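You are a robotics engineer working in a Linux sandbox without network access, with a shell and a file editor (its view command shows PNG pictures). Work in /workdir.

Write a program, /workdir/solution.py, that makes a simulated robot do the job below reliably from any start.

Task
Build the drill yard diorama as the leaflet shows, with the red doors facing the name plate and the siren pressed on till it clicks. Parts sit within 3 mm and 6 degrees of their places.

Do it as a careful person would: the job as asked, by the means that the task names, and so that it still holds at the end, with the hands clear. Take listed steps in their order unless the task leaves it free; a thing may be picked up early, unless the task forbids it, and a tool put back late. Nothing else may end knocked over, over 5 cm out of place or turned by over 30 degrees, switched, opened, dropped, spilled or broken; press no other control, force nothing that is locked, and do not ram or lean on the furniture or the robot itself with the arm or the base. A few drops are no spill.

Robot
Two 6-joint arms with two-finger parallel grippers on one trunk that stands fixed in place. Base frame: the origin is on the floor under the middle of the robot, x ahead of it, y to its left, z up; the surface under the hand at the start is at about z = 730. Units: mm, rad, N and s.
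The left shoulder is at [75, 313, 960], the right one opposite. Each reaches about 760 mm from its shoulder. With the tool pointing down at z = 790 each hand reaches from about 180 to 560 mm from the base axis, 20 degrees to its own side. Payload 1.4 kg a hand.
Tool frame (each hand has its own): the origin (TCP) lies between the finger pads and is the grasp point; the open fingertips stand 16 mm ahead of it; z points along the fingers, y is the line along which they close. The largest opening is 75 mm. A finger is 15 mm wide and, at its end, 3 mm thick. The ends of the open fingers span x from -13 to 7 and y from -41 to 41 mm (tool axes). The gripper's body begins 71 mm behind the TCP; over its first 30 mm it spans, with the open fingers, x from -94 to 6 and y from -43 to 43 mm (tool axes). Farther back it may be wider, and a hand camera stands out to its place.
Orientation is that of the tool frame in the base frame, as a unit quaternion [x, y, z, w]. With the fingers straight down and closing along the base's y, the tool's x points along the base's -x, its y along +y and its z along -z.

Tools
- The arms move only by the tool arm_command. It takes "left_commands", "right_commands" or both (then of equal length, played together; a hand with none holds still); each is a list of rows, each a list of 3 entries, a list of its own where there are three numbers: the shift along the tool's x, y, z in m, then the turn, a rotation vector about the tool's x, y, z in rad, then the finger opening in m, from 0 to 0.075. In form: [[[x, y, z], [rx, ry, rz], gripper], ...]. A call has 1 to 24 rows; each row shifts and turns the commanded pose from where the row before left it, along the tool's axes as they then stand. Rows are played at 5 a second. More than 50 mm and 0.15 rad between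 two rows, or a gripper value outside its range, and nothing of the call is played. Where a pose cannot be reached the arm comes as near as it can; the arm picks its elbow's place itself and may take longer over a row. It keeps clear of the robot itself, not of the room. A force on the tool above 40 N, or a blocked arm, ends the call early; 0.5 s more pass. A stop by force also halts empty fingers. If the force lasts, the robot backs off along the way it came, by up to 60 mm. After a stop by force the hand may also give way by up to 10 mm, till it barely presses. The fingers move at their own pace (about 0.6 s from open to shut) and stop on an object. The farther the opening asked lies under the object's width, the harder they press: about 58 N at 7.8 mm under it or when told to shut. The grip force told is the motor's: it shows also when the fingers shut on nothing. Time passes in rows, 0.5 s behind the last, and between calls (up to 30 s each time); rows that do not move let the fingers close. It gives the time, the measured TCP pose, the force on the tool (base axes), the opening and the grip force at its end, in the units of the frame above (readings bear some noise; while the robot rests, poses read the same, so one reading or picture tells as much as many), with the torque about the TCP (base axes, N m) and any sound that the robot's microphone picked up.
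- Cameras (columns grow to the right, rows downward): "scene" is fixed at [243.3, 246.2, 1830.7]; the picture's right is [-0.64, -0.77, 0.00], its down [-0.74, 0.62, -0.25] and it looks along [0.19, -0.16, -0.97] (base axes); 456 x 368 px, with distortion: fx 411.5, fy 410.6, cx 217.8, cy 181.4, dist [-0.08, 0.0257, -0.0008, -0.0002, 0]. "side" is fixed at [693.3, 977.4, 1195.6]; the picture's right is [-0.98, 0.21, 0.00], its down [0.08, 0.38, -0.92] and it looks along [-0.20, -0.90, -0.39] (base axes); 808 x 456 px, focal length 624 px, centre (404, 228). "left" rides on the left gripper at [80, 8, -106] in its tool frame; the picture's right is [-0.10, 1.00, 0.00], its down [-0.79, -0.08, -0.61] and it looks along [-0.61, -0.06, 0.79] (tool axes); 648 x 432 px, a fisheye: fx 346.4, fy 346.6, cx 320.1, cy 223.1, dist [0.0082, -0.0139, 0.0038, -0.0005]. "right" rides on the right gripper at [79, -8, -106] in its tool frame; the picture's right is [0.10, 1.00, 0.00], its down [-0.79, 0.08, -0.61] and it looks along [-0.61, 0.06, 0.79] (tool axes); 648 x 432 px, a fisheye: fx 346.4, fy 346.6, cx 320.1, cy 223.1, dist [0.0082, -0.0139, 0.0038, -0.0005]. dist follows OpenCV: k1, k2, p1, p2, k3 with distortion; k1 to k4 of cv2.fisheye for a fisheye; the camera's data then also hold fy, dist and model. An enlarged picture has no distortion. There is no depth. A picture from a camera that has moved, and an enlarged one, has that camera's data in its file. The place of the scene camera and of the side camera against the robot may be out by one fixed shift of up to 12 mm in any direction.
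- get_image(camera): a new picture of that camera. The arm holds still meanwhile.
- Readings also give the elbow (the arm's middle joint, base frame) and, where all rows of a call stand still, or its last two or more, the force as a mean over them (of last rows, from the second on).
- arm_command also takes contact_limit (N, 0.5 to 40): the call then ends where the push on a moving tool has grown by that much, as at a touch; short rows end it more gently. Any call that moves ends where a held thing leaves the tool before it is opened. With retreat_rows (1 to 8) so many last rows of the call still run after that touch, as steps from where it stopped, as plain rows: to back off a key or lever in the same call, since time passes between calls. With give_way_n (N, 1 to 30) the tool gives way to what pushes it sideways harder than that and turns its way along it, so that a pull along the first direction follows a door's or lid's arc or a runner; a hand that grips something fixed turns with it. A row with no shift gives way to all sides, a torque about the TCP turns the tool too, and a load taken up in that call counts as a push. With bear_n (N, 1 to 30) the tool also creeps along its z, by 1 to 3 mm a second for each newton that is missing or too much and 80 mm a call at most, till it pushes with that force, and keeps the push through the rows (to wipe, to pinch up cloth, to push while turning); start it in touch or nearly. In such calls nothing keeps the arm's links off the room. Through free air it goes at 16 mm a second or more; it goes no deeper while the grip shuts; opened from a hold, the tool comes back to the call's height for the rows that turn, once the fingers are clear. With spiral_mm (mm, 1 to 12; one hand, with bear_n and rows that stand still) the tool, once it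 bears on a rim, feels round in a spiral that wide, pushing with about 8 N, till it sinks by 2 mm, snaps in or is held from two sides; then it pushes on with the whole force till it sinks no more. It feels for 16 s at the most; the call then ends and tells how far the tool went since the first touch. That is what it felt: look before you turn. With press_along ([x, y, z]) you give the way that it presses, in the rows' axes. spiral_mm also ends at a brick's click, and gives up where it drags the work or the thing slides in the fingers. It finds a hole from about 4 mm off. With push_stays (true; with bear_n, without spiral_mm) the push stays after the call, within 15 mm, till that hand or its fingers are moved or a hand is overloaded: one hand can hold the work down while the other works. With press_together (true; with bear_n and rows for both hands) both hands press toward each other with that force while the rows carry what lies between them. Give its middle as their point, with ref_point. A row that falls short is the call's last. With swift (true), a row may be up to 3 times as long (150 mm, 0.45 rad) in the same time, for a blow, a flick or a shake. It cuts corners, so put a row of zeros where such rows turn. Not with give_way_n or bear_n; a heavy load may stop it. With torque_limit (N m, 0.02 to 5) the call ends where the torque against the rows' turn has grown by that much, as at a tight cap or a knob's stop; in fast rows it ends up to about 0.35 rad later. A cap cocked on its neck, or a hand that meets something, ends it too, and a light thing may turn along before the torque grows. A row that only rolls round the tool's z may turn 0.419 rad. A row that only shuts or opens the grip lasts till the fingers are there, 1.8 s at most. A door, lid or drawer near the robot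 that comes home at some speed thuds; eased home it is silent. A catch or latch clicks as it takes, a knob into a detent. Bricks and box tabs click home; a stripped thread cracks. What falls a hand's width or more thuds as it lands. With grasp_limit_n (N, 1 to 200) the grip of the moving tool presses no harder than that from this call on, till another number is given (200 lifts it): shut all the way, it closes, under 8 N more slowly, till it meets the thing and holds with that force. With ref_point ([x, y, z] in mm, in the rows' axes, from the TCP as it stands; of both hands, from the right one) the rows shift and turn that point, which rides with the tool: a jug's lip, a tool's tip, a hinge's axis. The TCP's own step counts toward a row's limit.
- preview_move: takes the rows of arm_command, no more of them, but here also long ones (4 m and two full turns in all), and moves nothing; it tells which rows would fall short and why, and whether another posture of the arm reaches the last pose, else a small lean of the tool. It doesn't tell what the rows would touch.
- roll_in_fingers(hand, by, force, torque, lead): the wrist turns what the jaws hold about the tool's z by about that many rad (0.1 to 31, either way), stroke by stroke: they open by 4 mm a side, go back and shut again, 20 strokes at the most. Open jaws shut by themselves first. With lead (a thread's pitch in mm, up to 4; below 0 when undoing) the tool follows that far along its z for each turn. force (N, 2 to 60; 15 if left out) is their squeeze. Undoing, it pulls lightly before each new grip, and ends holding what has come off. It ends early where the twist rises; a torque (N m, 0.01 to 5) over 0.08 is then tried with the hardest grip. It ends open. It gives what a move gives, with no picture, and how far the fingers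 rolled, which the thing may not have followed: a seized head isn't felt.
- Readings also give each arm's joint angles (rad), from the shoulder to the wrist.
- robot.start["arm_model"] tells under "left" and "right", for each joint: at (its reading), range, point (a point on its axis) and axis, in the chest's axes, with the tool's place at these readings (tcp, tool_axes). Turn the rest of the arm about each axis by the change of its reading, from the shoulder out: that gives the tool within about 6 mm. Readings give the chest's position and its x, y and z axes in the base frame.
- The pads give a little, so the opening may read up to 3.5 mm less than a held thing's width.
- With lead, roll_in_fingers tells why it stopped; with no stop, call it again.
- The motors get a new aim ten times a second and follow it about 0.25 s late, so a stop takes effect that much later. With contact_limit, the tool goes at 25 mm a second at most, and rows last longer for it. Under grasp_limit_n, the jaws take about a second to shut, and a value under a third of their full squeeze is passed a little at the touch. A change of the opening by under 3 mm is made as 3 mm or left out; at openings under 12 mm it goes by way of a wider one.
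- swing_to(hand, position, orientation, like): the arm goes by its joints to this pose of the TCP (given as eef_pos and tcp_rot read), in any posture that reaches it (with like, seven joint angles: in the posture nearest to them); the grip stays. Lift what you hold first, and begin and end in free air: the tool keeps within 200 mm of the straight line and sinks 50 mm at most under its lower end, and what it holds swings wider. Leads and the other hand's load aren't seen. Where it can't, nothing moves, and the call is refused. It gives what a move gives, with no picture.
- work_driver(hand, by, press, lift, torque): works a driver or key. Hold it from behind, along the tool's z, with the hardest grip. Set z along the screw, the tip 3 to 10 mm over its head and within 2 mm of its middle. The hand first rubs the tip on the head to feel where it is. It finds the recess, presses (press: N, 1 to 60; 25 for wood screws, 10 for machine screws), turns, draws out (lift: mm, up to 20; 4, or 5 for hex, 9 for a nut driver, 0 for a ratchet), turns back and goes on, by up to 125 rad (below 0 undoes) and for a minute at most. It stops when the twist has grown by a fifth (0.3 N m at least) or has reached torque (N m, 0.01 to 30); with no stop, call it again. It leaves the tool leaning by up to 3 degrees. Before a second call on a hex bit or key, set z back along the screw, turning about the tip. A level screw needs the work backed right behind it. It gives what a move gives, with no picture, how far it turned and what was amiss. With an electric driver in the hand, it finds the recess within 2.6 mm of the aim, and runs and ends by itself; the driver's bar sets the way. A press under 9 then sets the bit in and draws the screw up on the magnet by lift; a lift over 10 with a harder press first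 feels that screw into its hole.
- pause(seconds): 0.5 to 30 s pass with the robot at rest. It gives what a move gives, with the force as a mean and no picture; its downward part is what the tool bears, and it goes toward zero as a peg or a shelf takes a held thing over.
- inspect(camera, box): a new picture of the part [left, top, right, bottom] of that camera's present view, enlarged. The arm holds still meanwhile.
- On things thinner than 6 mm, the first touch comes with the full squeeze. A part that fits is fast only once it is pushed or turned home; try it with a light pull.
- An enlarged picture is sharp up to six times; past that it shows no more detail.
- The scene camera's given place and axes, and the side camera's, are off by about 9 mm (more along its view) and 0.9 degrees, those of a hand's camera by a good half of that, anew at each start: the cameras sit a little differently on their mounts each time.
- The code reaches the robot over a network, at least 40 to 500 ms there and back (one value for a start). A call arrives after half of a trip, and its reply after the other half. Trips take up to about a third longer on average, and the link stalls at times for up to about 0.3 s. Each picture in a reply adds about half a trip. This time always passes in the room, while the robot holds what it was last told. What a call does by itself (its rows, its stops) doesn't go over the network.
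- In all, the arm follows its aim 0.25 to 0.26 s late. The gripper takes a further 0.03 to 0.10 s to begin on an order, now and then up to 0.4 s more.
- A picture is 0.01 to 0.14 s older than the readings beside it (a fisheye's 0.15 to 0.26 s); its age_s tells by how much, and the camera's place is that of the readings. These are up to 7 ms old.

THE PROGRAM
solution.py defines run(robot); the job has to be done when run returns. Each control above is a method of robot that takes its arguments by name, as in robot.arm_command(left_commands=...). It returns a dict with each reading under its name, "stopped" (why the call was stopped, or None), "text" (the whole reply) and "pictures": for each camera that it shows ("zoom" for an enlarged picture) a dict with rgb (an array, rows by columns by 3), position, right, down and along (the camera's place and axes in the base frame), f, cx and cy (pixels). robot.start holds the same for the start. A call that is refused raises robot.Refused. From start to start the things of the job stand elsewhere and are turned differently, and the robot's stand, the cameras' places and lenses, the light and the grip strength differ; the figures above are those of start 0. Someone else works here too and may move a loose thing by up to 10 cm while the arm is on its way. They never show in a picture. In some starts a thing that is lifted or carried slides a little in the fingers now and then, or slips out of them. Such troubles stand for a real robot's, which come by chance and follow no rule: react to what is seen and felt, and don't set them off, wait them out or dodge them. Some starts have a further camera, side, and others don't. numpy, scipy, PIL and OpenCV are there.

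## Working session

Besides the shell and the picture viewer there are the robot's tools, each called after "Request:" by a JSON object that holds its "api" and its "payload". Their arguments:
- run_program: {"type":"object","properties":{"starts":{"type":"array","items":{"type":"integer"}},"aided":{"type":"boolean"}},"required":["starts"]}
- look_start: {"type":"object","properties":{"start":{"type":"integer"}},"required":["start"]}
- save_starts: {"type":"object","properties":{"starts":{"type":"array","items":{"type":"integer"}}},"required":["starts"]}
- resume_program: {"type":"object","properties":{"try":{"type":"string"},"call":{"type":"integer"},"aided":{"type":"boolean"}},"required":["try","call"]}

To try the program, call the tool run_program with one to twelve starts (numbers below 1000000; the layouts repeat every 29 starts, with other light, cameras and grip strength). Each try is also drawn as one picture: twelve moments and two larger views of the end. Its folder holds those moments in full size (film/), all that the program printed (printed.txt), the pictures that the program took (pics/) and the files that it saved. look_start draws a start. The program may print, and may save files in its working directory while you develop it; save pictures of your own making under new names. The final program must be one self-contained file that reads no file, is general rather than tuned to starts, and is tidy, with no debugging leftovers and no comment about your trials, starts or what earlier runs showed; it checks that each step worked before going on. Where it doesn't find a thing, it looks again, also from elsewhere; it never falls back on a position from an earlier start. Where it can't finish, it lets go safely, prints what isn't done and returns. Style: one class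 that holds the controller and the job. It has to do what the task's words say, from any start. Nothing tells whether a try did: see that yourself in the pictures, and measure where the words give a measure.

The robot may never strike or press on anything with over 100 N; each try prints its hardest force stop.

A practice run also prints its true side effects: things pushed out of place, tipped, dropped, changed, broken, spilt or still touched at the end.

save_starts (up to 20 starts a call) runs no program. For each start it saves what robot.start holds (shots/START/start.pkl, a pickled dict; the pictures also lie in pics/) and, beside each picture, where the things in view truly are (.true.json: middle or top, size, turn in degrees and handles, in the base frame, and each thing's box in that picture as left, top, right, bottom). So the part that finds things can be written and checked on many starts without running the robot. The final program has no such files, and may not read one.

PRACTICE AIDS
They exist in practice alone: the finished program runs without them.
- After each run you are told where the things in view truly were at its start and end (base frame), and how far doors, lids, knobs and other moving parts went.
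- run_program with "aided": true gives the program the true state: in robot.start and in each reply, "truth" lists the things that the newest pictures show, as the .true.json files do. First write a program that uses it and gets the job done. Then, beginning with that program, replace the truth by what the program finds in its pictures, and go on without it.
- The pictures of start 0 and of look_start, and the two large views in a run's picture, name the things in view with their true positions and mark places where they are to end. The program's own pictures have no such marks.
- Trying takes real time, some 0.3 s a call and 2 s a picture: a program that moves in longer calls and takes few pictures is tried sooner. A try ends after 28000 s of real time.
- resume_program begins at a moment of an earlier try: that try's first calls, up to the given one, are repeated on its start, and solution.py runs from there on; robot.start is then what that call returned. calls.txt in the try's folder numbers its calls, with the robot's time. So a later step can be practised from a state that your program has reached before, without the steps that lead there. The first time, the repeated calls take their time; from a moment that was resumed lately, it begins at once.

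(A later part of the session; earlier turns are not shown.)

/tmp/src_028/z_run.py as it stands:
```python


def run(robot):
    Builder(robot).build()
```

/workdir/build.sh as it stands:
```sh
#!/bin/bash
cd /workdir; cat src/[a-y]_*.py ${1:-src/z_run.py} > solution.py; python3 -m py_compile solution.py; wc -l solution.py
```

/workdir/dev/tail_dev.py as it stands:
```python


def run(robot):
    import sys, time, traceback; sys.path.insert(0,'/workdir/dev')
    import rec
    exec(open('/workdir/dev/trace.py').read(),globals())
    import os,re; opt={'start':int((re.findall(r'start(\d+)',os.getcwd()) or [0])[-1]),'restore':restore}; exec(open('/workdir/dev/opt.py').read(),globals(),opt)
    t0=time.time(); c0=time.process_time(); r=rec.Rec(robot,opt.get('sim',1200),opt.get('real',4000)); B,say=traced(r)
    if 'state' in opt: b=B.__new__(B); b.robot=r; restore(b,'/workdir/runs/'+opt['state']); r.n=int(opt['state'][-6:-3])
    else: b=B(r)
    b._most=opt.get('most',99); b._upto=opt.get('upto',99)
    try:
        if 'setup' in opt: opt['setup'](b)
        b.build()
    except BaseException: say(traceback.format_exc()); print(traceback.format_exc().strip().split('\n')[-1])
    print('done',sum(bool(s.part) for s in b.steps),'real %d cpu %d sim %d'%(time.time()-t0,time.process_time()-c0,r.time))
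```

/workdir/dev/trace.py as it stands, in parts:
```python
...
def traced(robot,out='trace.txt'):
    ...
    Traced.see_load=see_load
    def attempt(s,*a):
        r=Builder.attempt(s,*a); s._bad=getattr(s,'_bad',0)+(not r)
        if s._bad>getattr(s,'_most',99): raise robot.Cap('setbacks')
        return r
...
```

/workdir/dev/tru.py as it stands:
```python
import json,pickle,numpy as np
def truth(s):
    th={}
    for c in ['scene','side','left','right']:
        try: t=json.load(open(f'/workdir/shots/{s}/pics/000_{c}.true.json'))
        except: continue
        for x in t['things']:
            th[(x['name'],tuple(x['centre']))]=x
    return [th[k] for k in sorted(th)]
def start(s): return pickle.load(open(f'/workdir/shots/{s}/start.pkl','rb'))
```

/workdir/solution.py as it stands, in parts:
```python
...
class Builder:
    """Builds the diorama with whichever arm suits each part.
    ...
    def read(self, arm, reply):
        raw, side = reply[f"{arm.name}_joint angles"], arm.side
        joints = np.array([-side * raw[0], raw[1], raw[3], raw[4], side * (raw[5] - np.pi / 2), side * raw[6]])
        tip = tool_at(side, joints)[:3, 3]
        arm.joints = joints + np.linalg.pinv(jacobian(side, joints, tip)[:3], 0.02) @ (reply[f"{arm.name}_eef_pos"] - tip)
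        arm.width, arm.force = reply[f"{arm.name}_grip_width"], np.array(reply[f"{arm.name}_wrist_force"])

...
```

```bash
cd /workdir; cp -r src /tmp/src_030; cat > dev/opt.py <<'E'
sim=2000; real=6000; most=14; upto=99
def setup(b,start=start):
    if start<160: b._drop={'water butt':.4,'pump house':.5,'roof':.7,'ground storey':.4,'window storey':.35,'roof deck':.8,'siren':.7,'lantern post':.7}; b._each=1
    else: b._tilt=(85,110); b._toss={'roof deck':1,'ground storey':.6,'window storey':.3,'siren':.7,'lantern post':.5}
E
python3 - <<'E'
s=open('/workdir/dev/trace.py').read()
s=s.replace("s._bad=getattr(s,'_bad',0)+(not r)","s._bad=getattr(s,'_bad',0)+(not r)")
s=s.replace("    def attempt(s,*a):\n        r=Builder.attempt(s,*a)","    globals()['print']=lambda *a: None if 'test:' in a[0] else __import__('builtins').print(*[x[:70] if type(x) is str else x for x in a])\n    def attempt(s,*a):\n        r=Builder.attempt(s,*a)")
open('/workdir/dev/trace.py','w').write(s)
E
./build.sh dev/tail_dev.py; python3 - <<'E'
import sys; sys.path.insert(0,'/workdir/dev'); import os; os.makedirs('/tmp/x_start150',exist_ok=True); os.chdir('/tmp/x_start150')
import tru
g={}; exec(open('/workdir/solution.py').read(),g)
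class R:
    start=tru.start(0); Refused=Exception
    def __getattr__(s,n):
        def f(**k): raise RuntimeError('offline')
        return f
g['run'](R())
E
```

```text
2044 solution.py
Setback: traced.<locals>.<lambda>() got an unexpected keyword argument
Setback: traced.<locals>.<lambda>() got an unexpected keyword argument
Setback: traced.<locals>.<lambda>() got an unexpected keyword argument
Setback: traced.<locals>.<lambda>() got an unexpected keyword argument
Setback: traced.<locals>.<lambda>() got an unexpected keyword argument
Setback: traced.<locals>.<lambda>() got an unexpected keyword argument
Setback: traced.<locals>.<lambda>() got an unexpected keyword argument
Setback: traced.<locals>.<lambda>() got an unexpected keyword argument
Setback: traced.<locals>.<lambda>() got an unexpected keyword argument
Setback: traced.<locals>.<lambda>() got an unexpected keyword argument
Setback: traced.<locals>.<lambda>() got an unexpected keyword argument
Setback: traced.<locals>.<lambda>() got an unexpected keyword argument
Setback: traced.<locals>.<lambda>() got an unexpected keyword argument
Setback: traced.<locals>.<lambda>() got an unexpected keyword argument
Setback: traced.<locals>.<lambda>() got an unexpected keyword argumentTraceback (most recent call last):
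  File "<string>", line 2042, in run
  File "<string>", line 2022, in build
  File "<string>", line 99, in attempt
rec.Cap: setbacks

During handling of the above exception, another exception occurred:

Traceback (most recent call last):
  File "<stdin>", line 9, in <module>
  File "<string>", line 2043, in run
  File "<string>", line 7, in say
TypeError: traced.<locals>.<lambda>() got an unexpected keyword argument 'file'
```

```bash
cd /workdir; python3 - <<'E'
s=open('/workdir/dev/trace.py').read()
s=s.replace("globals()['print']=lambda *a: None if 'test:' in a[0] else __import__('builtins').print(*[x[:70] if type(x) is str else x for x in a])","globals()['print']=lambda *a,**k: __import__('builtins').print(*a,**k) if k else None if 'test:' in a[0] else __import__('builtins').print(*[x[:90] if type(x) is str else x for x in a])")
open('/workdir/dev/trace.py','w').write(s)
E
cat > dev/offline.py <<'E'
import sys; sys.path.insert(0,'/workdir/dev'); import os; d='/tmp/x_start'+sys.argv[1]; os.makedirs(d,exist_ok=True); os.chdir(d)
import tru
g={}; exec(open('/workdir/solution.py').read(),g)
class R:
    start=tru.start(0); Refused=Exception
    def __getattr__(s,n):
        def f(**k): raise RuntimeError('offline')
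        return f
g['run'](R())
E
python3 dev/offline.py 150 | uniq -c
```

```text
     15 Setback: offline
      1 rec.Cap: setbacks
      1 done 0 real 0 cpu 0 sim 0
```

Request:
{"api": "run_program", "payload": {"starts": [146,147,148,149,150,151,160,161], "aided": true}}

```text
start 146: the program ran to its end; ended at 225 s after 125 calls; force stops 0; side effects: none; picture: runs/031_start146/film.png
truly, at the start (base frame, mm): tower ground storey middle [257.0, 185.0, 768.0], turned 71.0 degrees; tower window storey middle [561.0, 152.0, 768.0], turned -160.0 degrees; tower window storey middle [495.0, 482.0, 768.0], turned 134.0 degrees; tower roof deck middle [323.0, 388.0, 754.0], turned 29.0 degrees; model pump house middle [569.0, -72.0, 767.0], turned 81.0 degrees; pump house roof middle [332.0, -140.0, 752.0], turned 157.0 degrees; model water butt middle [347.0, -303.0, 744.0], turned -180.0 degrees; model lantern post middle [442.0, -217.0, 787.0], turned -90.0 degrees; model lantern post middle [502.0, -217.0, 787.0], turned -90.0 degrees; model siren middle [292.0, -56.0, 748.0], turned 154.0 degrees; diorama base middle [412.0, 103.0, 750.0], turned -90.0 degrees; diorama project board middle [412.0, 103.0, 739.0], turned -90.0 degrees; diorama leaflet middle [728.0, 53.0, 863.0], turned -90.0 degrees
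truly, at the end (base frame, mm): tower ground storey middle [257.0, 185.0, 768.0], turned 71.0 degrees; tower window storey middle [561.0, 152.0, 768.0], turned -160.0 degrees; tower window storey middle [495.0, 482.0, 768.0], turned 134.0 degrees; tower roof deck middle [323.0, 388.0, 754.0], turned 29.0 degrees; model pump house middle [569.0, -72.0, 767.0], turned 81.0 degrees; pump house roof middle [332.0, -140.0, 752.0], turned 157.0 degrees; model water butt middle [494.0, -345.0, 745.0], turned 170.0 degrees; model lantern post middle [442.0, -217.0, 787.0], turned -90.0 degrees; model lantern post middle [502.0, -217.0, 787.0], turned -90.0 degrees; model siren middle [292.0, -56.0, 748.0], turned 154.0 degrees; diorama base middle [412.0, 103.0, 750.0], turned -90.0 degrees
Setback: the right arm was stopped: stopped in row 4 (right hand): the held thing left the
Setback: the right arm was stopped: stopped in row 1 (right hand): the held thing left the
Setback: 'int' object is not subscriptable
Setback: 'int' object is not subscriptable
Setback: 'int' object is not subscriptable
Setback: 'int' object is not subscriptable
Setback: 'int' object is not subscriptable
Setback: 'int' object is not subscriptable
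Setback: the fingers do not get round the water butt
Setback: 'int' object is not subscriptable
Not in place: water butt, pump house, roof, ground storey, window storey, window storey, r
done 0 real 364 cpu 45 sim 224

start 147: the program ran to its end; ended at 533 s after 326 calls; force stops 0; side effects: siren on the floor; picture: runs/031_start147/film.png
truly, at the start (base frame, mm): tower ground storey middle [308.0, 311.0, 768.0], turned 69.0 degrees; tower window storey middle [590.0, 145.0, 765.0], turned -38.0 degrees; tower window storey middle [480.0, 456.0, 768.0], turned -14.0 degrees; tower roof deck middle [371.0, 424.0, 754.0], turned -84.0 degrees; model pump house middle [537.0, -135.0, 767.0], turned -95.0 degrees; pump house roof middle [417.0, -112.0, 752.0], turned -90.0 degrees; model water butt middle [290.0, -238.0, 758.0], turned 36.0 degrees; model lantern post middle [442.0, -217.0, 787.0], turned -90.0 degrees; model lantern post middle [502.0, -217.0, 787.0], turned -90.0 degrees; model siren middle [286.0, -8.0, 748.0], turned -131.0 degrees; diorama base middle [412.0, 103.0, 750.0], turned -90.0 degrees; diorama project board middle [412.0, 103.0, 739.0], turned -90.0 degrees
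truly, at the end (base frame, mm): tower ground storey middle [436.0, 175.0, 782.0], turned -90.0 degrees; tower window storey middle [436.0, 175.0, 832.0], turned -90.0 degrees; tower window storey middle [436.0, 176.0, 882.0], turned -180.0 degrees; tower roof deck middle [436.0, 176.0, 918.0], turned 90.0 degrees; model pump house middle [438.0, 75.0, 781.0], turned -90.0 degrees; pump house roof middle [438.0, 75.0, 814.0], turned -90.0 degrees; model water butt middle [446.0, -1.0, 772.0], turned 1.0 degrees; model lantern post middle [442.0, -217.0, 787.0], turned -90.0 degrees; model lantern post middle [502.0, -217.0, 787.0], turned -90.0 degrees; model siren middle [-751.0, 623.0, 10.0], turned -146.0 degrees; diorama base middle [412.0, 103.0, 750.0], turned -90.0 degrees
Setback: the siren is nowhere to be seen
Setback: the siren is nowhere to be seen
Setback: the siren is nowhere to be seen
Setback: the siren is nowhere to be seen
Setback: the siren is nowhere to be seen
Setback: the siren is nowhere to be seen
Setback: the siren is nowhere to be seen
Setback: the siren is nowhere to be seen
Setback: the siren is nowhere to be seen
Not in place: siren, lantern post, lantern post.
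done 7 real 1024 cpu 69 sim 533

start 148: the program ran to its end; ended at 325 s after 152 calls; force stops 0; side effects: none; picture: runs/031_start148/film.png
truly, at the start (base frame, mm): tower ground storey middle [367.0, 245.0, 768.0], turned 140.0 degrees; tower window storey middle [486.0, 325.0, 768.0], turned 23.0 degrees; tower window storey middle [649.0, 397.0, 768.0], turned -76.0 degrees; tower roof deck middle [392.0, 419.0, 754.0], turned -164.0 degrees; model pump house middle [713.0, -180.0, 763.0], turned 113.0 degrees; pump house roof middle [517.0, -112.0, 752.0], turned -90.0 degrees; model water butt middle [366.0, -198.0, 758.0], turned 156.0 degrees; model lantern post middle [542.0, -217.0, 787.0], turned -90.0 degrees; model lantern post middle [602.0, -217.0, 787.0], turned -90.0 degrees; model siren middle [417.0, -68.0, 748.0], turned 35.0 degrees; diorama base middle [512.0, 103.0, 750.0], turned -90.0 degrees; diorama project board middle [512.0, 103.0, 739.0], turned -90.0 degrees
truly, at the end (base frame, mm): tower ground storey middle [367.0, 245.0, 768.0], turned 140.0 degrees; tower window storey middle [486.0, 325.0, 768.0], turned 23.0 degrees; tower window storey middle [649.0, 397.0, 768.0], turned -76.0 degrees; tower roof deck middle [392.0, 419.0, 754.0], turned -164.0 degrees; model pump house middle [789.0, -185.0, 758.0], turned 109.0 degrees; pump house roof middle [517.0, -112.0, 752.0], turned -90.0 degrees; model water butt middle [546.0, -1.0, 772.0], turned -178.0 degrees; model lantern post middle [542.0, -217.0, 787.0], turned -90.0 degrees; model lantern post middle [602.0, -217.0, 787.0], turned -90.0 degrees; model siren middle [415.0, -68.0, 748.0], turned 35.0 degrees
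Setback: the right arm was stopped: stopped in row 4 (right hand): the held thing left the
Setback: the right arm was stopped: stopped in row 1 (right hand): the held thing left the
Setback: no hand can take the pump house to its place
Setback: no hand can take the pump house to its place
Setback: no hand can take the pump house to its place
Setback: no hand can take the pump house to its place
Setback: no hand can take the pump house to its place
Setback: no hand can take the pump house to its place
Setback: no hand can take the pump house to its place
Setback: no hand can take the pump house to its place
Not in place: pump house, roof, ground storey, window storey, window storey, roof deck, si
done 1 real 539 cpu 48 sim 324

start 149: the program ran to its end; ended at 748 s after 497 calls; force stops 0; side effects: none; picture: runs/031_start149/film.png
truly, at the start (base frame, mm): tower ground storey middle [343.0, 222.0, 768.0], turned -92.0 degrees; tower window storey middle [639.0, 162.0, 765.0], turned -114.0 degrees; tower window storey middle [609.0, 420.0, 768.0], turned 111.0 degrees; tower roof deck middle [380.0, 459.0, 754.0], turned 61.0 degrees; model pump house middle [482.0, -300.0, 763.0], turned 6.0 degrees; pump house roof middle [413.0, -99.0, 752.0], turned 58.0 degrees; model water butt middle [348.0, -208.0, 758.0], turned 165.0 degrees; model lantern post middle [492.0, -217.0, 787.0], turned -90.0 degrees; model lantern post middle [552.0, -217.0, 787.0], turned -90.0 degrees; model siren middle [285.0, -104.0, 740.0], turned -89.0 degrees; diorama base middle [462.0, 103.0, 750.0], turned -90.0 degrees; diorama project board middle [462.0, 103.0, 739.0], turned -90.0 degrees
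truly, at the end (base frame, mm): tower ground storey middle [486.0, 175.0, 782.0], turned -90.0 degrees; tower window storey middle [486.0, 175.0, 832.0], turned 179.0 degrees; tower window storey middle [485.0, 175.0, 882.0], turned 89.0 degrees; tower roof deck middle [485.0, 175.0, 918.0], turned 179.0 degrees; model pump house middle [488.0, 75.0, 781.0], turned -90.0 degrees; pump house roof middle [488.0, 75.0, 814.0], turned 90.0 degrees; model water butt middle [496.0, -1.0, 772.0], turned 89.0 degrees; model lantern post middle [416.0, 211.0, 792.0], turned -88.0 degrees; model lantern post middle [416.0, -5.0, 792.0], turned -155.0 degrees; model siren middle [485.0, 175.0, 936.0], turned 15.0 degrees
Setback: the left arm was stopped: stopped in row 1 (left hand): the held thing left the t
The diorama is built.
done 10 real 1562 cpu 195 sim 748

start 150: the program ran to its end; ended at 288 s after 149 calls; force stops 0; side effects: house roof is still touched; picture: runs/031_start150/film.png
truly, at the start (base frame, mm): tower ground storey middle [328.0, 85.0, 768.0], turned 166.0 degrees; tower window storey middle [538.0, 329.0, 768.0], turned 4.0 degrees; tower window storey middle [591.0, 177.0, 768.0], turned 102.0 degrees; tower roof deck middle [364.0, 339.0, 754.0], turned 112.0 degrees; model pump house middle [582.0, 43.0, 767.0], turned 84.0 degrees; pump house roof middle [310.0, -57.0, 752.0], turned -34.0 degrees; model water butt middle [384.0, -326.0, 758.0], turned -34.0 degrees; model lantern post middle [492.0, -317.0, 787.0], turned -90.0 degrees; model lantern post middle [552.0, -317.0, 787.0], turned -90.0 degrees; model siren middle [355.0, -216.0, 748.0], turned -172.0 degrees; diorama base middle [462.0, 3.0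, 750.0], turned -90.0 degrees; diorama project board middle [462.0, 3.0, 739.0], turned -90.0 degrees
truly, at the end (base frame, mm): tower ground storey middle [328.0, 85.0, 768.0], turned 166.0 degrees; tower window storey middle [538.0, 329.0, 768.0], turned 4.0 degrees; tower window storey middle [591.0, 177.0, 768.0], turned 102.0 degrees; tower roof deck middle [364.0, 339.0, 754.0], turned 112.0 degrees; model pump house middle [488.0, -25.0, 781.0], turned -90.0 degrees; pump house roof middle [224.0, -294.0, 954.0], turned -54.0 degrees; model water butt middle [496.0, -101.0, 772.0], turned -153.0 degrees; model lantern post middle [492.0, -317.0, 787.0], turned -90.0 degrees; model lantern post middle [552.0, -317.0, 787.0], turned -90.0 degrees; model siren middle [355.0, -216.0, 748.0], turned -172.0 degrees; diorama base middle [462.0, 3.0, 750.0], turned -90.0 degrees; diorama project board middle [462.0, 3.0, 739.0], turned -90.0 degrees
Setback: the right arm was stopped: stopped in row 4 (right hand): the held thing left the
Setback: the right arm was stopped: stopped in row 8 (right hand): the held thing left the
Setback: there is no place for the roof
Setback: there is no place for the roof
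Setback: there is no place for the roof
Setback: there is no place for the roof
Setback: there is no place for the roof
Setback: there is no place for the roof
Setback: there is no place for the roof
Setback: there is no place for the roof
Setback: there is no place for the roof
Not in place: roof, ground storey, window storey, window storey, roof deck, siren, lantern
done 2 real 606 cpu 75 sim 288

start 151: the program ran to its end; ended at 624 s after 359 calls; force stops 0; side effects: none; picture: runs/031_start151/film.png
truly, at the start (base frame, mm): tower ground storey middle [287.0, 236.0, 766.0], turned 18.0 degrees; tower window storey middle [605.0, 243.0, 768.0], turned -155.0 degrees; tower window storey middle [562.0, 397.0, 768.0], turned -32.0 degrees; tower roof deck middle [350.0, 355.0, 754.0], turned 27.0 degrees; model pump house middle [619.0, 138.0, 767.0], turned 62.0 degrees; pump house roof middle [475.0, -97.0, 752.0], turned -80.0 degrees; model water butt middle [395.0, -274.0, 758.0], turned 42.0 degrees; model lantern post middle [492.0, -217.0, 787.0], turned -90.0 degrees; model lantern post middle [552.0, -217.0, 787.0], turned -90.0 degrees; model siren middle [366.0, -129.0, 748.0], turned 28.0 degrees; diorama base middle [462.0, 103.0, 750.0], turned -90.0 degrees; diorama project board middle [462.0, 103.0, 739.0], turned -90.0 degrees
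truly, at the end (base frame, mm): tower ground storey middle [486.0, 175.0, 782.0], turned -90.0 degrees; tower window storey middle [487.0, 175.0, 832.0], turned 90.0 degrees; tower window storey middle [486.0, 175.0, 882.0], turned -90.0 degrees; tower roof deck middle [486.0, 175.0, 918.0], turned 180.0 degrees; model pump house middle [488.0, 75.0, 781.0], turned -90.0 degrees; pump house roof middle [488.0, 75.0, 814.0], turned -90.0 degrees; model water butt middle [496.0, -1.0, 772.0], turned -122.0 degrees; model lantern post middle [492.0, -217.0, 787.0], turned -90.0 degrees; model lantern post middle [552.0, -217.0, 787.0], turned -90.0 degrees; model siren middle [506.0, 137.0, 763.0], turned 134.0 degrees
Setback: the pump house is not between the fingers
Setback: the fingers have not met the pump house
Setback: the fingers have not met the pump house
Setback: the pump house is hard to get at
Setback: no hand gets at the siren
Setback: no hand gets at the siren
Setback: no hand gets at the siren
Setback: no hand gets at the siren
Setback: no hand gets at the siren
Setback: no hand can take the siren to its place
Setback: no hand can take the siren to its place
Setback: no hand can take the siren to its place
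Setback: no hand can take the siren to its place
Not in place: siren, lantern post, lantern post.
done 7 real 1201 cpu 113 sim 622

start 160: the program ran to its end; ended at 736 s after 405 calls; force stops 0; side effects: none; picture: runs/031_start160/film.png
truly, at the start (base frame, mm): tower ground storey middle [288.0, 118.0, 768.0], turned 63.0 degrees; tower window storey middle [507.0, 377.0, 768.0], turned 148.0 degrees; tower window storey middle [563.0, 216.0, 768.0], turned -140.0 degrees; tower roof deck middle [293.0, 284.0, 754.0], turned 59.0 degrees; model pump house middle [600.0, -294.0, 764.0], turned -160.0 degrees; pump house roof middle [434.0, -207.0, 752.0], turned 9.0 degrees; model water butt middle [340.0, -393.0, 749.0], turned 52.0 degrees; model lantern post middle [442.0, -317.0, 787.0], turned -90.0 degrees; model lantern post middle [502.0, -317.0, 787.0], turned -90.0 degrees; model siren middle [317.0, -190.0, 748.0], turned 140.0 degrees; diorama base middle [412.0, 3.0, 750.0], turned -90.0 degrees; diorama project board middle [412.0, 3.0, 739.0], turned -90.0 degrees
truly, at the end (base frame, mm): tower ground storey middle [436.0, 75.0, 782.0], turned -90.0 degrees; tower window storey middle [436.0, 75.0, 882.0], turned 90.0 degrees; tower window storey middle [436.0, 75.0, 832.0], turned -180.0 degrees; tower roof deck middle [437.0, 75.0, 918.0], turned -90.0 degrees; model pump house middle [438.0, -25.0, 781.0], turned -90.0 degrees; pump house roof middle [438.0, -26.0, 814.0], turned 90.0 degrees; model water butt middle [446.0, -101.0, 772.0], turned -115.0 degrees; model lantern post middle [441.0, -354.0, 748.0], turned -1.0 degrees; model lantern post middle [876.0, -358.0, 737.0], turned -23.0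 degrees; model siren middle [437.0, 75.0, 936.0], turned 80.0 degrees; diorama base middle [412.0, 3.0, 750.0], turned -90.0 degrees; diorama project board middle [412.0, 3.0, 739.0], turned -90.0 degrees
Setback: the left arm was stopped: stopped in row 7 (left hand): the held thing left the t
Setback: the lantern post is not between the fingers
Setback: the lantern post is not between the fingers
Setback: the lantern post is not between the fingers
Setback: the lantern post is not between the fingers
Setback: the lantern post is not between the fingers
Setback: the lantern post is not between the fingers
Setback: the lantern post is not between the fingers
Setback: the lantern post is not between the fingers
Not in place: lantern post, lantern post.
done 8 real 1375 cpu 119 sim 735

start 161: the program ran to its end; ended at 773 s after 522 calls; force stops 1, the hardest at 40 N; side effects: none; picture: runs/031_start161/film.png
truly, at the start (base frame, mm): tower ground storey middle [377.0, 287.0, 768.0], turned 77.0 degrees; tower window storey middle [562.0, 351.0, 768.0], turned -78.0 degrees; tower window storey middle [465.0, 324.0, 768.0], turned 73.0 degrees; tower roof deck middle [369.0, 426.0, 754.0], turned 11.0 degrees; model pump house middle [550.0, 154.0, 767.0], turned -23.0 degrees; pump house roof middle [386.0, -136.0, 752.0], turned -123.0 degrees; model water butt middle [360.0, -294.0, 749.0], turned 59.0 degrees; model lantern post middle [442.0, -217.0, 787.0], turned -90.0 degrees; model lantern post middle [502.0, -217.0, 787.0], turned -90.0 degrees; model siren middle [257.0, -146.0, 748.0], turned 130.0 degrees; diorama base middle [412.0, 103.0, 750.0], turned -90.0 degrees; diorama project board middle [412.0, 103.0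, 739.0], turned -90.0 degrees
truly, at the end (base frame, mm): tower ground storey middle [436.0, 175.0, 782.0], turned -90.0 degrees; tower window storey middle [436.0, 174.0, 882.0], turned 1.0 degrees; tower window storey middle [436.0, 175.0, 832.0], turned 91.0 degrees; tower roof deck middle [436.0, 175.0, 918.0], turned -179.0 degrees; model pump house middle [438.0, 75.0, 781.0], turned -90.0 degrees; pump house roof middle [438.0, 75.0, 814.0], turned -90.0 degrees; model water butt middle [446.0, 0.0, 772.0], turned -91.0 degrees; model lantern post middle [366.0, 211.0, 792.0], turned 63.0 degrees; model lantern post middle [366.0, -5.0, 792.0], turned -121.0 degrees; model siren middle [436.0, 175.0, 936.0], turned 103.0 degrees; diorama base middle [412.0, 103.0, 750.0], turned -90.0 degrees
Setback: the left arm was stopped: stopped in row 4 (left hand): the held thing left the t
Setback: the siren is not where it was
Setback: the left arm has no free way
Setback: the left arm was stopped: stopped in row 1 (left hand): the force on the tool pas
Setback: the left arm was stopped: stopped in row 6 (left hand): the held thing left the t
Setback: the lantern post is not between the fingers
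Setback: the lantern post is not where it was
Setback: the fingers have not met the lantern post
Setback: the lantern post is not where it was
The diorama is built.
done 10 real 1522 cpu 150 sim 773
```

```bash
cd /workdir; grep -m1 -A22 "TypeError('" runs/031_start146/trace.txt runs/031_start146/trace.txt | tail -8 | cut -c1-220; grep -m1 -B8 "^TypeError" runs/031_start146/trace.txt | cut -c1-200; for s in 146 148 150; do echo "== $s"; grep -v "see \|withdraw\|miss \|^ *File\|^    [a-z~]\|^Trace\|^TypeE\|^$\|plan_" runs/031_start$s/trace.txt | cut -c1-140 | awk '$1>=24' | head -34; done
```

```text
    self.send(arm, [arm.command] * 2, **options)
    ~~~~~~~~~^^^^^^^^^^^^^^^^^^^^^^^^^^^^^^^^^^^
  File "<string>", line 70, in send
  File "solution.py", line 981, in send
    reply = self.robot.arm_command(**{f"{arm.name}_commands": rows[first:first + 24]}, **options)
  File "/workdir/dev/rec.py", line 18, in call
    for row in rows[o[0]:]: row[2]=o[1]/1000
               ~~~~^^^^^^^
TypeError: 'int' object is not subscriptable
== 146
 26    46  pick water butt water butt
 26    46     -> right at [ 356.7 -282.   740.8] pinch [ 0.  0. 19.] tilt 1 
 29    58   reconsider right water butt
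 35    66   grip 0 -> 28.6
 36    68   lose water butt
 36    68   !! RuntimeError('the right arm was stopped: stopped in row 4 (right hand): the held thing left the tool; the commanded pose is n
 37    70   grip 35 -> 35.0
 38    71  seek water butt
 40    74   found ('water butt', [489, -340, 745], 0.01)
 40    74  pick water butt water butt
 40    74     -> right at [ 495.1 -322.3  744.8] pinch [-0.  0. 25.] tilt 16 
 42    79   reconsider right water butt
 47    86   grip 0 -> 28.9
 50    88     load 0.40 [12.   4.2 35.7] axis [-97  14  18] anchor [12.1 -0.  35.7]
 50    88  put right
 50    88     -> board [ 281.1 -215.3  747.5] tilt 11
 51    92   lose water butt
 51    92   !! RuntimeError('the right arm was stopped: stopped in row 1 (right hand): the held thing left the tool; the commanded pose is n
 52    94   grip 35 -> 35.0
 53    96  seek water butt
 56   105   found ('water butt', [501, -343, 745], 0.01)
 56   105  pick water butt water butt
 56   105     -> right at [ 504.3 -324.2  744.9] pinch [-0.  0. 19.] tilt 15 
 59   116   reconsider right water butt
 62   118   !! TypeError("'int' object is not subscriptable") Traceback (most recent call last):
               ~~~~^^^^^^^
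 63   120   grip 70.0 -> 70.0
 64   122  pick water butt water butt
 64   122     -> right at [ 501.7 -320.8  744.4] pinch [-0.  0. 19.] tilt 14 
 66   126   reconsider right water butt
 70   131   !! TypeError("'int' object is not subscriptable") Traceback (most recent call last):
               ~~~~^^^^^^^
 71   132   grip 70.3 -> 70.4
 72   134  pick water butt water butt
== 148
 25    50  pick water butt water butt
 25    50     -> right at [ 373.5 -196.8  732.8] pinch [ 0.  0. 25.] tilt 30 
 27    54   reconsider right water butt
 32    64   grip 0 -> 28.6
 35    65     load 0.27 [ 3.5  0.1 17.9] axis [-50   0 -87] anchor [ 3.6 -0.  18. ]
 35    65  put right
 35    65     -> base [552.4   0.9 748.2] tilt 30
 36    71   TEST DROP water butt row 10 of 19 at [450.4 -34.6 815.8]
 37    74   lose water butt
 37    74   !! RuntimeError('test: the held thing left the tool in row 10')
 38    76   grip 35 -> 35.0
 39    78  seek water butt
 42    87   found ('water butt', [446, -78, 748], -0.0)
 42    87  pick water butt water butt
 42    87   shove water butt water butt
 42    87      -> right [448.9 -59.6 748.5] [-0.2 -1.   0. ] 20 tilt 0 to [442.1 -98.1 748.5]
 45   102    reconsider right water butt
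 50   112    grip 75 -> 74.6
 51   112    reconsider right water butt
 52   112  pick water butt water butt
 52   112     -> right at [445.3 -75.2 748.4] pinch [ 0.  0. 25.] tilt 37 
 54   119   reconsider right water butt
 60   130   grip 0 -> 28.5
 63   131     load 0.37 [ 3.6  0.4 19.2] axis [-81   0 -59] anchor [ 4.3  0.  17.5]
 63   131  put right
 63   131     -> base [551.1  -1.1 747.6] tilt 53
 66   139     load 0.28 [ 3.1  0.5 19. ] axis [-78   0 -63] anchor [ 3.6  0.4 19.2]
 66   139   aim right 
 69   142      load 0.29 [ 3.   0.4 18.9] axis [-77  -1 -63] anchor [ 3.6  0.4 19.2]
 72   145      load 0.28 [ 3.   0.4 19. ] axis [-77   0 -64] anchor [ 3.6  0.4 19.2]
 72   145   lower right 
 75   148      load 0.26 [ 2.8  0.4 19.1] axis [-77   0 -64] anchor [ 3.6  0.4 19.2]
 75   148      misfit [-0.1 -0.4  7.3] 0.0d
 78   152      load 0.23 [ 2.9  0.4 19.1] axis [-77   0 -63] anchor [ 3.6  0.4 19.2]
== 150
 25    45  pick water butt water butt
 25    45     -> right at [ 373.8 -336.6  735. ] pinch [ 0.  0. 19.] tilt 0 
 27    50   reconsider right water butt
 31    56   grip 0 -> 28.8
 34    57     load 0.36 [ 1.4  0.3 14. ] axis [   0    0 -100] anchor [ 1.4 -0.  14.3]
 34    57  put right
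 34    57     -> base [ 491.5 -115.4  748.5] tilt 0
 37    63     load 0.27 [ 1.4  0.3 14. ] axis [   0    0 -100] anchor [ 1.4  0.3 14. ]
 37    63   aim right 
 40    65      load 0.26 [ 1.4  0.3 14. ] axis [   0    0 -100] anchor [ 1.4  0.3 14. ]
 43    68      load 0.26 [ 1.4  0.3 14. ] axis [   0    0 -100] anchor [ 1.4  0.3 14. ]
 46    70      load 0.26 [ 1.4  0.3 14. ] axis [   0    0 -100] anchor [ 1.4  0.3 14. ]
 46    70   lower right 
 49    73      load 0.24 [ 1.4  0.3 14. ] axis [   0    0 -100] anchor [ 1.4  0.3 14. ]
 49    73      misfit [0. 0. 6.] 1.7d
 52    75      load 0.21 [ 1.4  0.4 13.9] axis [   0   -1 -100] anchor [ 1.4  0.3 14. ]
 52    75      misfit [ 0.8 -0.1  1.2] 0.6d
 52    75   release right base
 54    79    grip 50 -> 49.8
 56    81    reconsider right water butt
 57    81    misfit [ 1.1 -1.5 -0.1] 2.1d
 57    81  SEATED water butt
 57    81  pick pump house pump house
 57    81     -> right at [581.9  24.4 734.2] pinch [ 0.  0. 36.] tilt 53 
 63    98   grip 0 -> 51.8
 65    99     load 0.38 [11.  -0.  19.1] axis [-80   0 -59] anchor [11.3 -0.1 18.8]
 65    99  put right
 65    99     -> board [ 438.  -220.9  734.6] tilt 54
 67   115     load 0.41 [11.  -0.1 19.2] axis [-80   0 -60] anchor [11.  -0.  19.1]
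 67   115   aim right 
 69   118      load 0.40 [11.  -0.1 19.2] axis [-80   0 -59] anchor [11.  -0.  19.1]
 71   120      load 0.40 [11.  -0.1 19.2] axis [-80   0 -59] anchor [11.  -0.  19.1]
 71   120   lower right 
 73   122      load 0.42 [11.1 -0.  19.2] axis [-81   0 -59] anchor [11.  -0.  19.1]
```

```bash
cd /workdir; ls; ls src dev; wc -l src/*.py solution.py dev/good_023.py; ls runs | tail -20; df -h /workdir | tail -1
```

```text
__pycache__
build.sh
dev
pics
runs
shots
solution.py
src
start0
dev:
F.json
P.json
__pycache__
askew.py
bias.py
cmd.py
drops.py
e1.py
e2.py
e3.py
e4.py
ed.py
events.py
final.py
fing.py
geo.pkl
geo.py
good_023.py
heights.py
inhand.py
jl.py
jresp.py
kin.py
lf.py
lib.py
lows.py
mont.py
moved.py
offline.py
opt.py
opt_stress.py
ov.py
ov.sh
ovtest.py
par.py
plantest.py
plot.py
rec.py
replay.py
roofup.py
sheet.py
show.py
slides.py
st.py
t1.py
t10.py
t11.py
t12.py
t13.py
t14.py
t15.py
t16.py
t17.py
t18.py
t19.py
t2.py
t20.py
t21.py
t22.py
t23.py
t24.py
t25.py
t26.py
t27.py
t3.py
t30.py
t31.py
t32.py
t33.py
t34.py
t35.py
t4.py
t41.py
t42.py
t43.py
t44.py
t45.py
t46.py
t47.py
t5.py
t6.py
t7.py
t8.py
t9.py
tail_body.py
tail_collect.py
tail_dev.py
trace.py
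tru.py
tt.py
vtest.py

src:
a_geom.py
b_shapes.py
b_things.py
c_vision.py
d_arm.py
e_belief.py
f_motion.py
g_look.py
h_plan.py
i_hands.py
j_job.py
z_run.py
    95 src/a_geom.py
    56 src/b_shapes.py
   185 src/b_things.py
   313 src/c_vision.py
   183 src/d_arm.py
   129 src/e_belief.py
   210 src/f_motion.py
   360 src/g_look.py
   156 src/h_plan.py
   243 src/i_hands.py
    98 src/j_job.py
     4 src/z_run.py
  2044 solution.py
  1985 dev/good_023.py
  6061 total
027_start170
027_start171
027_start173
027_start174
027_start181
027_start186
028_start170
029_start176
029_start181
029_start182
029_start187
030_start170
031_start146
031_start147
031_start148
031_start149
031_start150
031_start151
031_start160
031_start161
/dev/vda        252G  6.2G   76G   8% /
```

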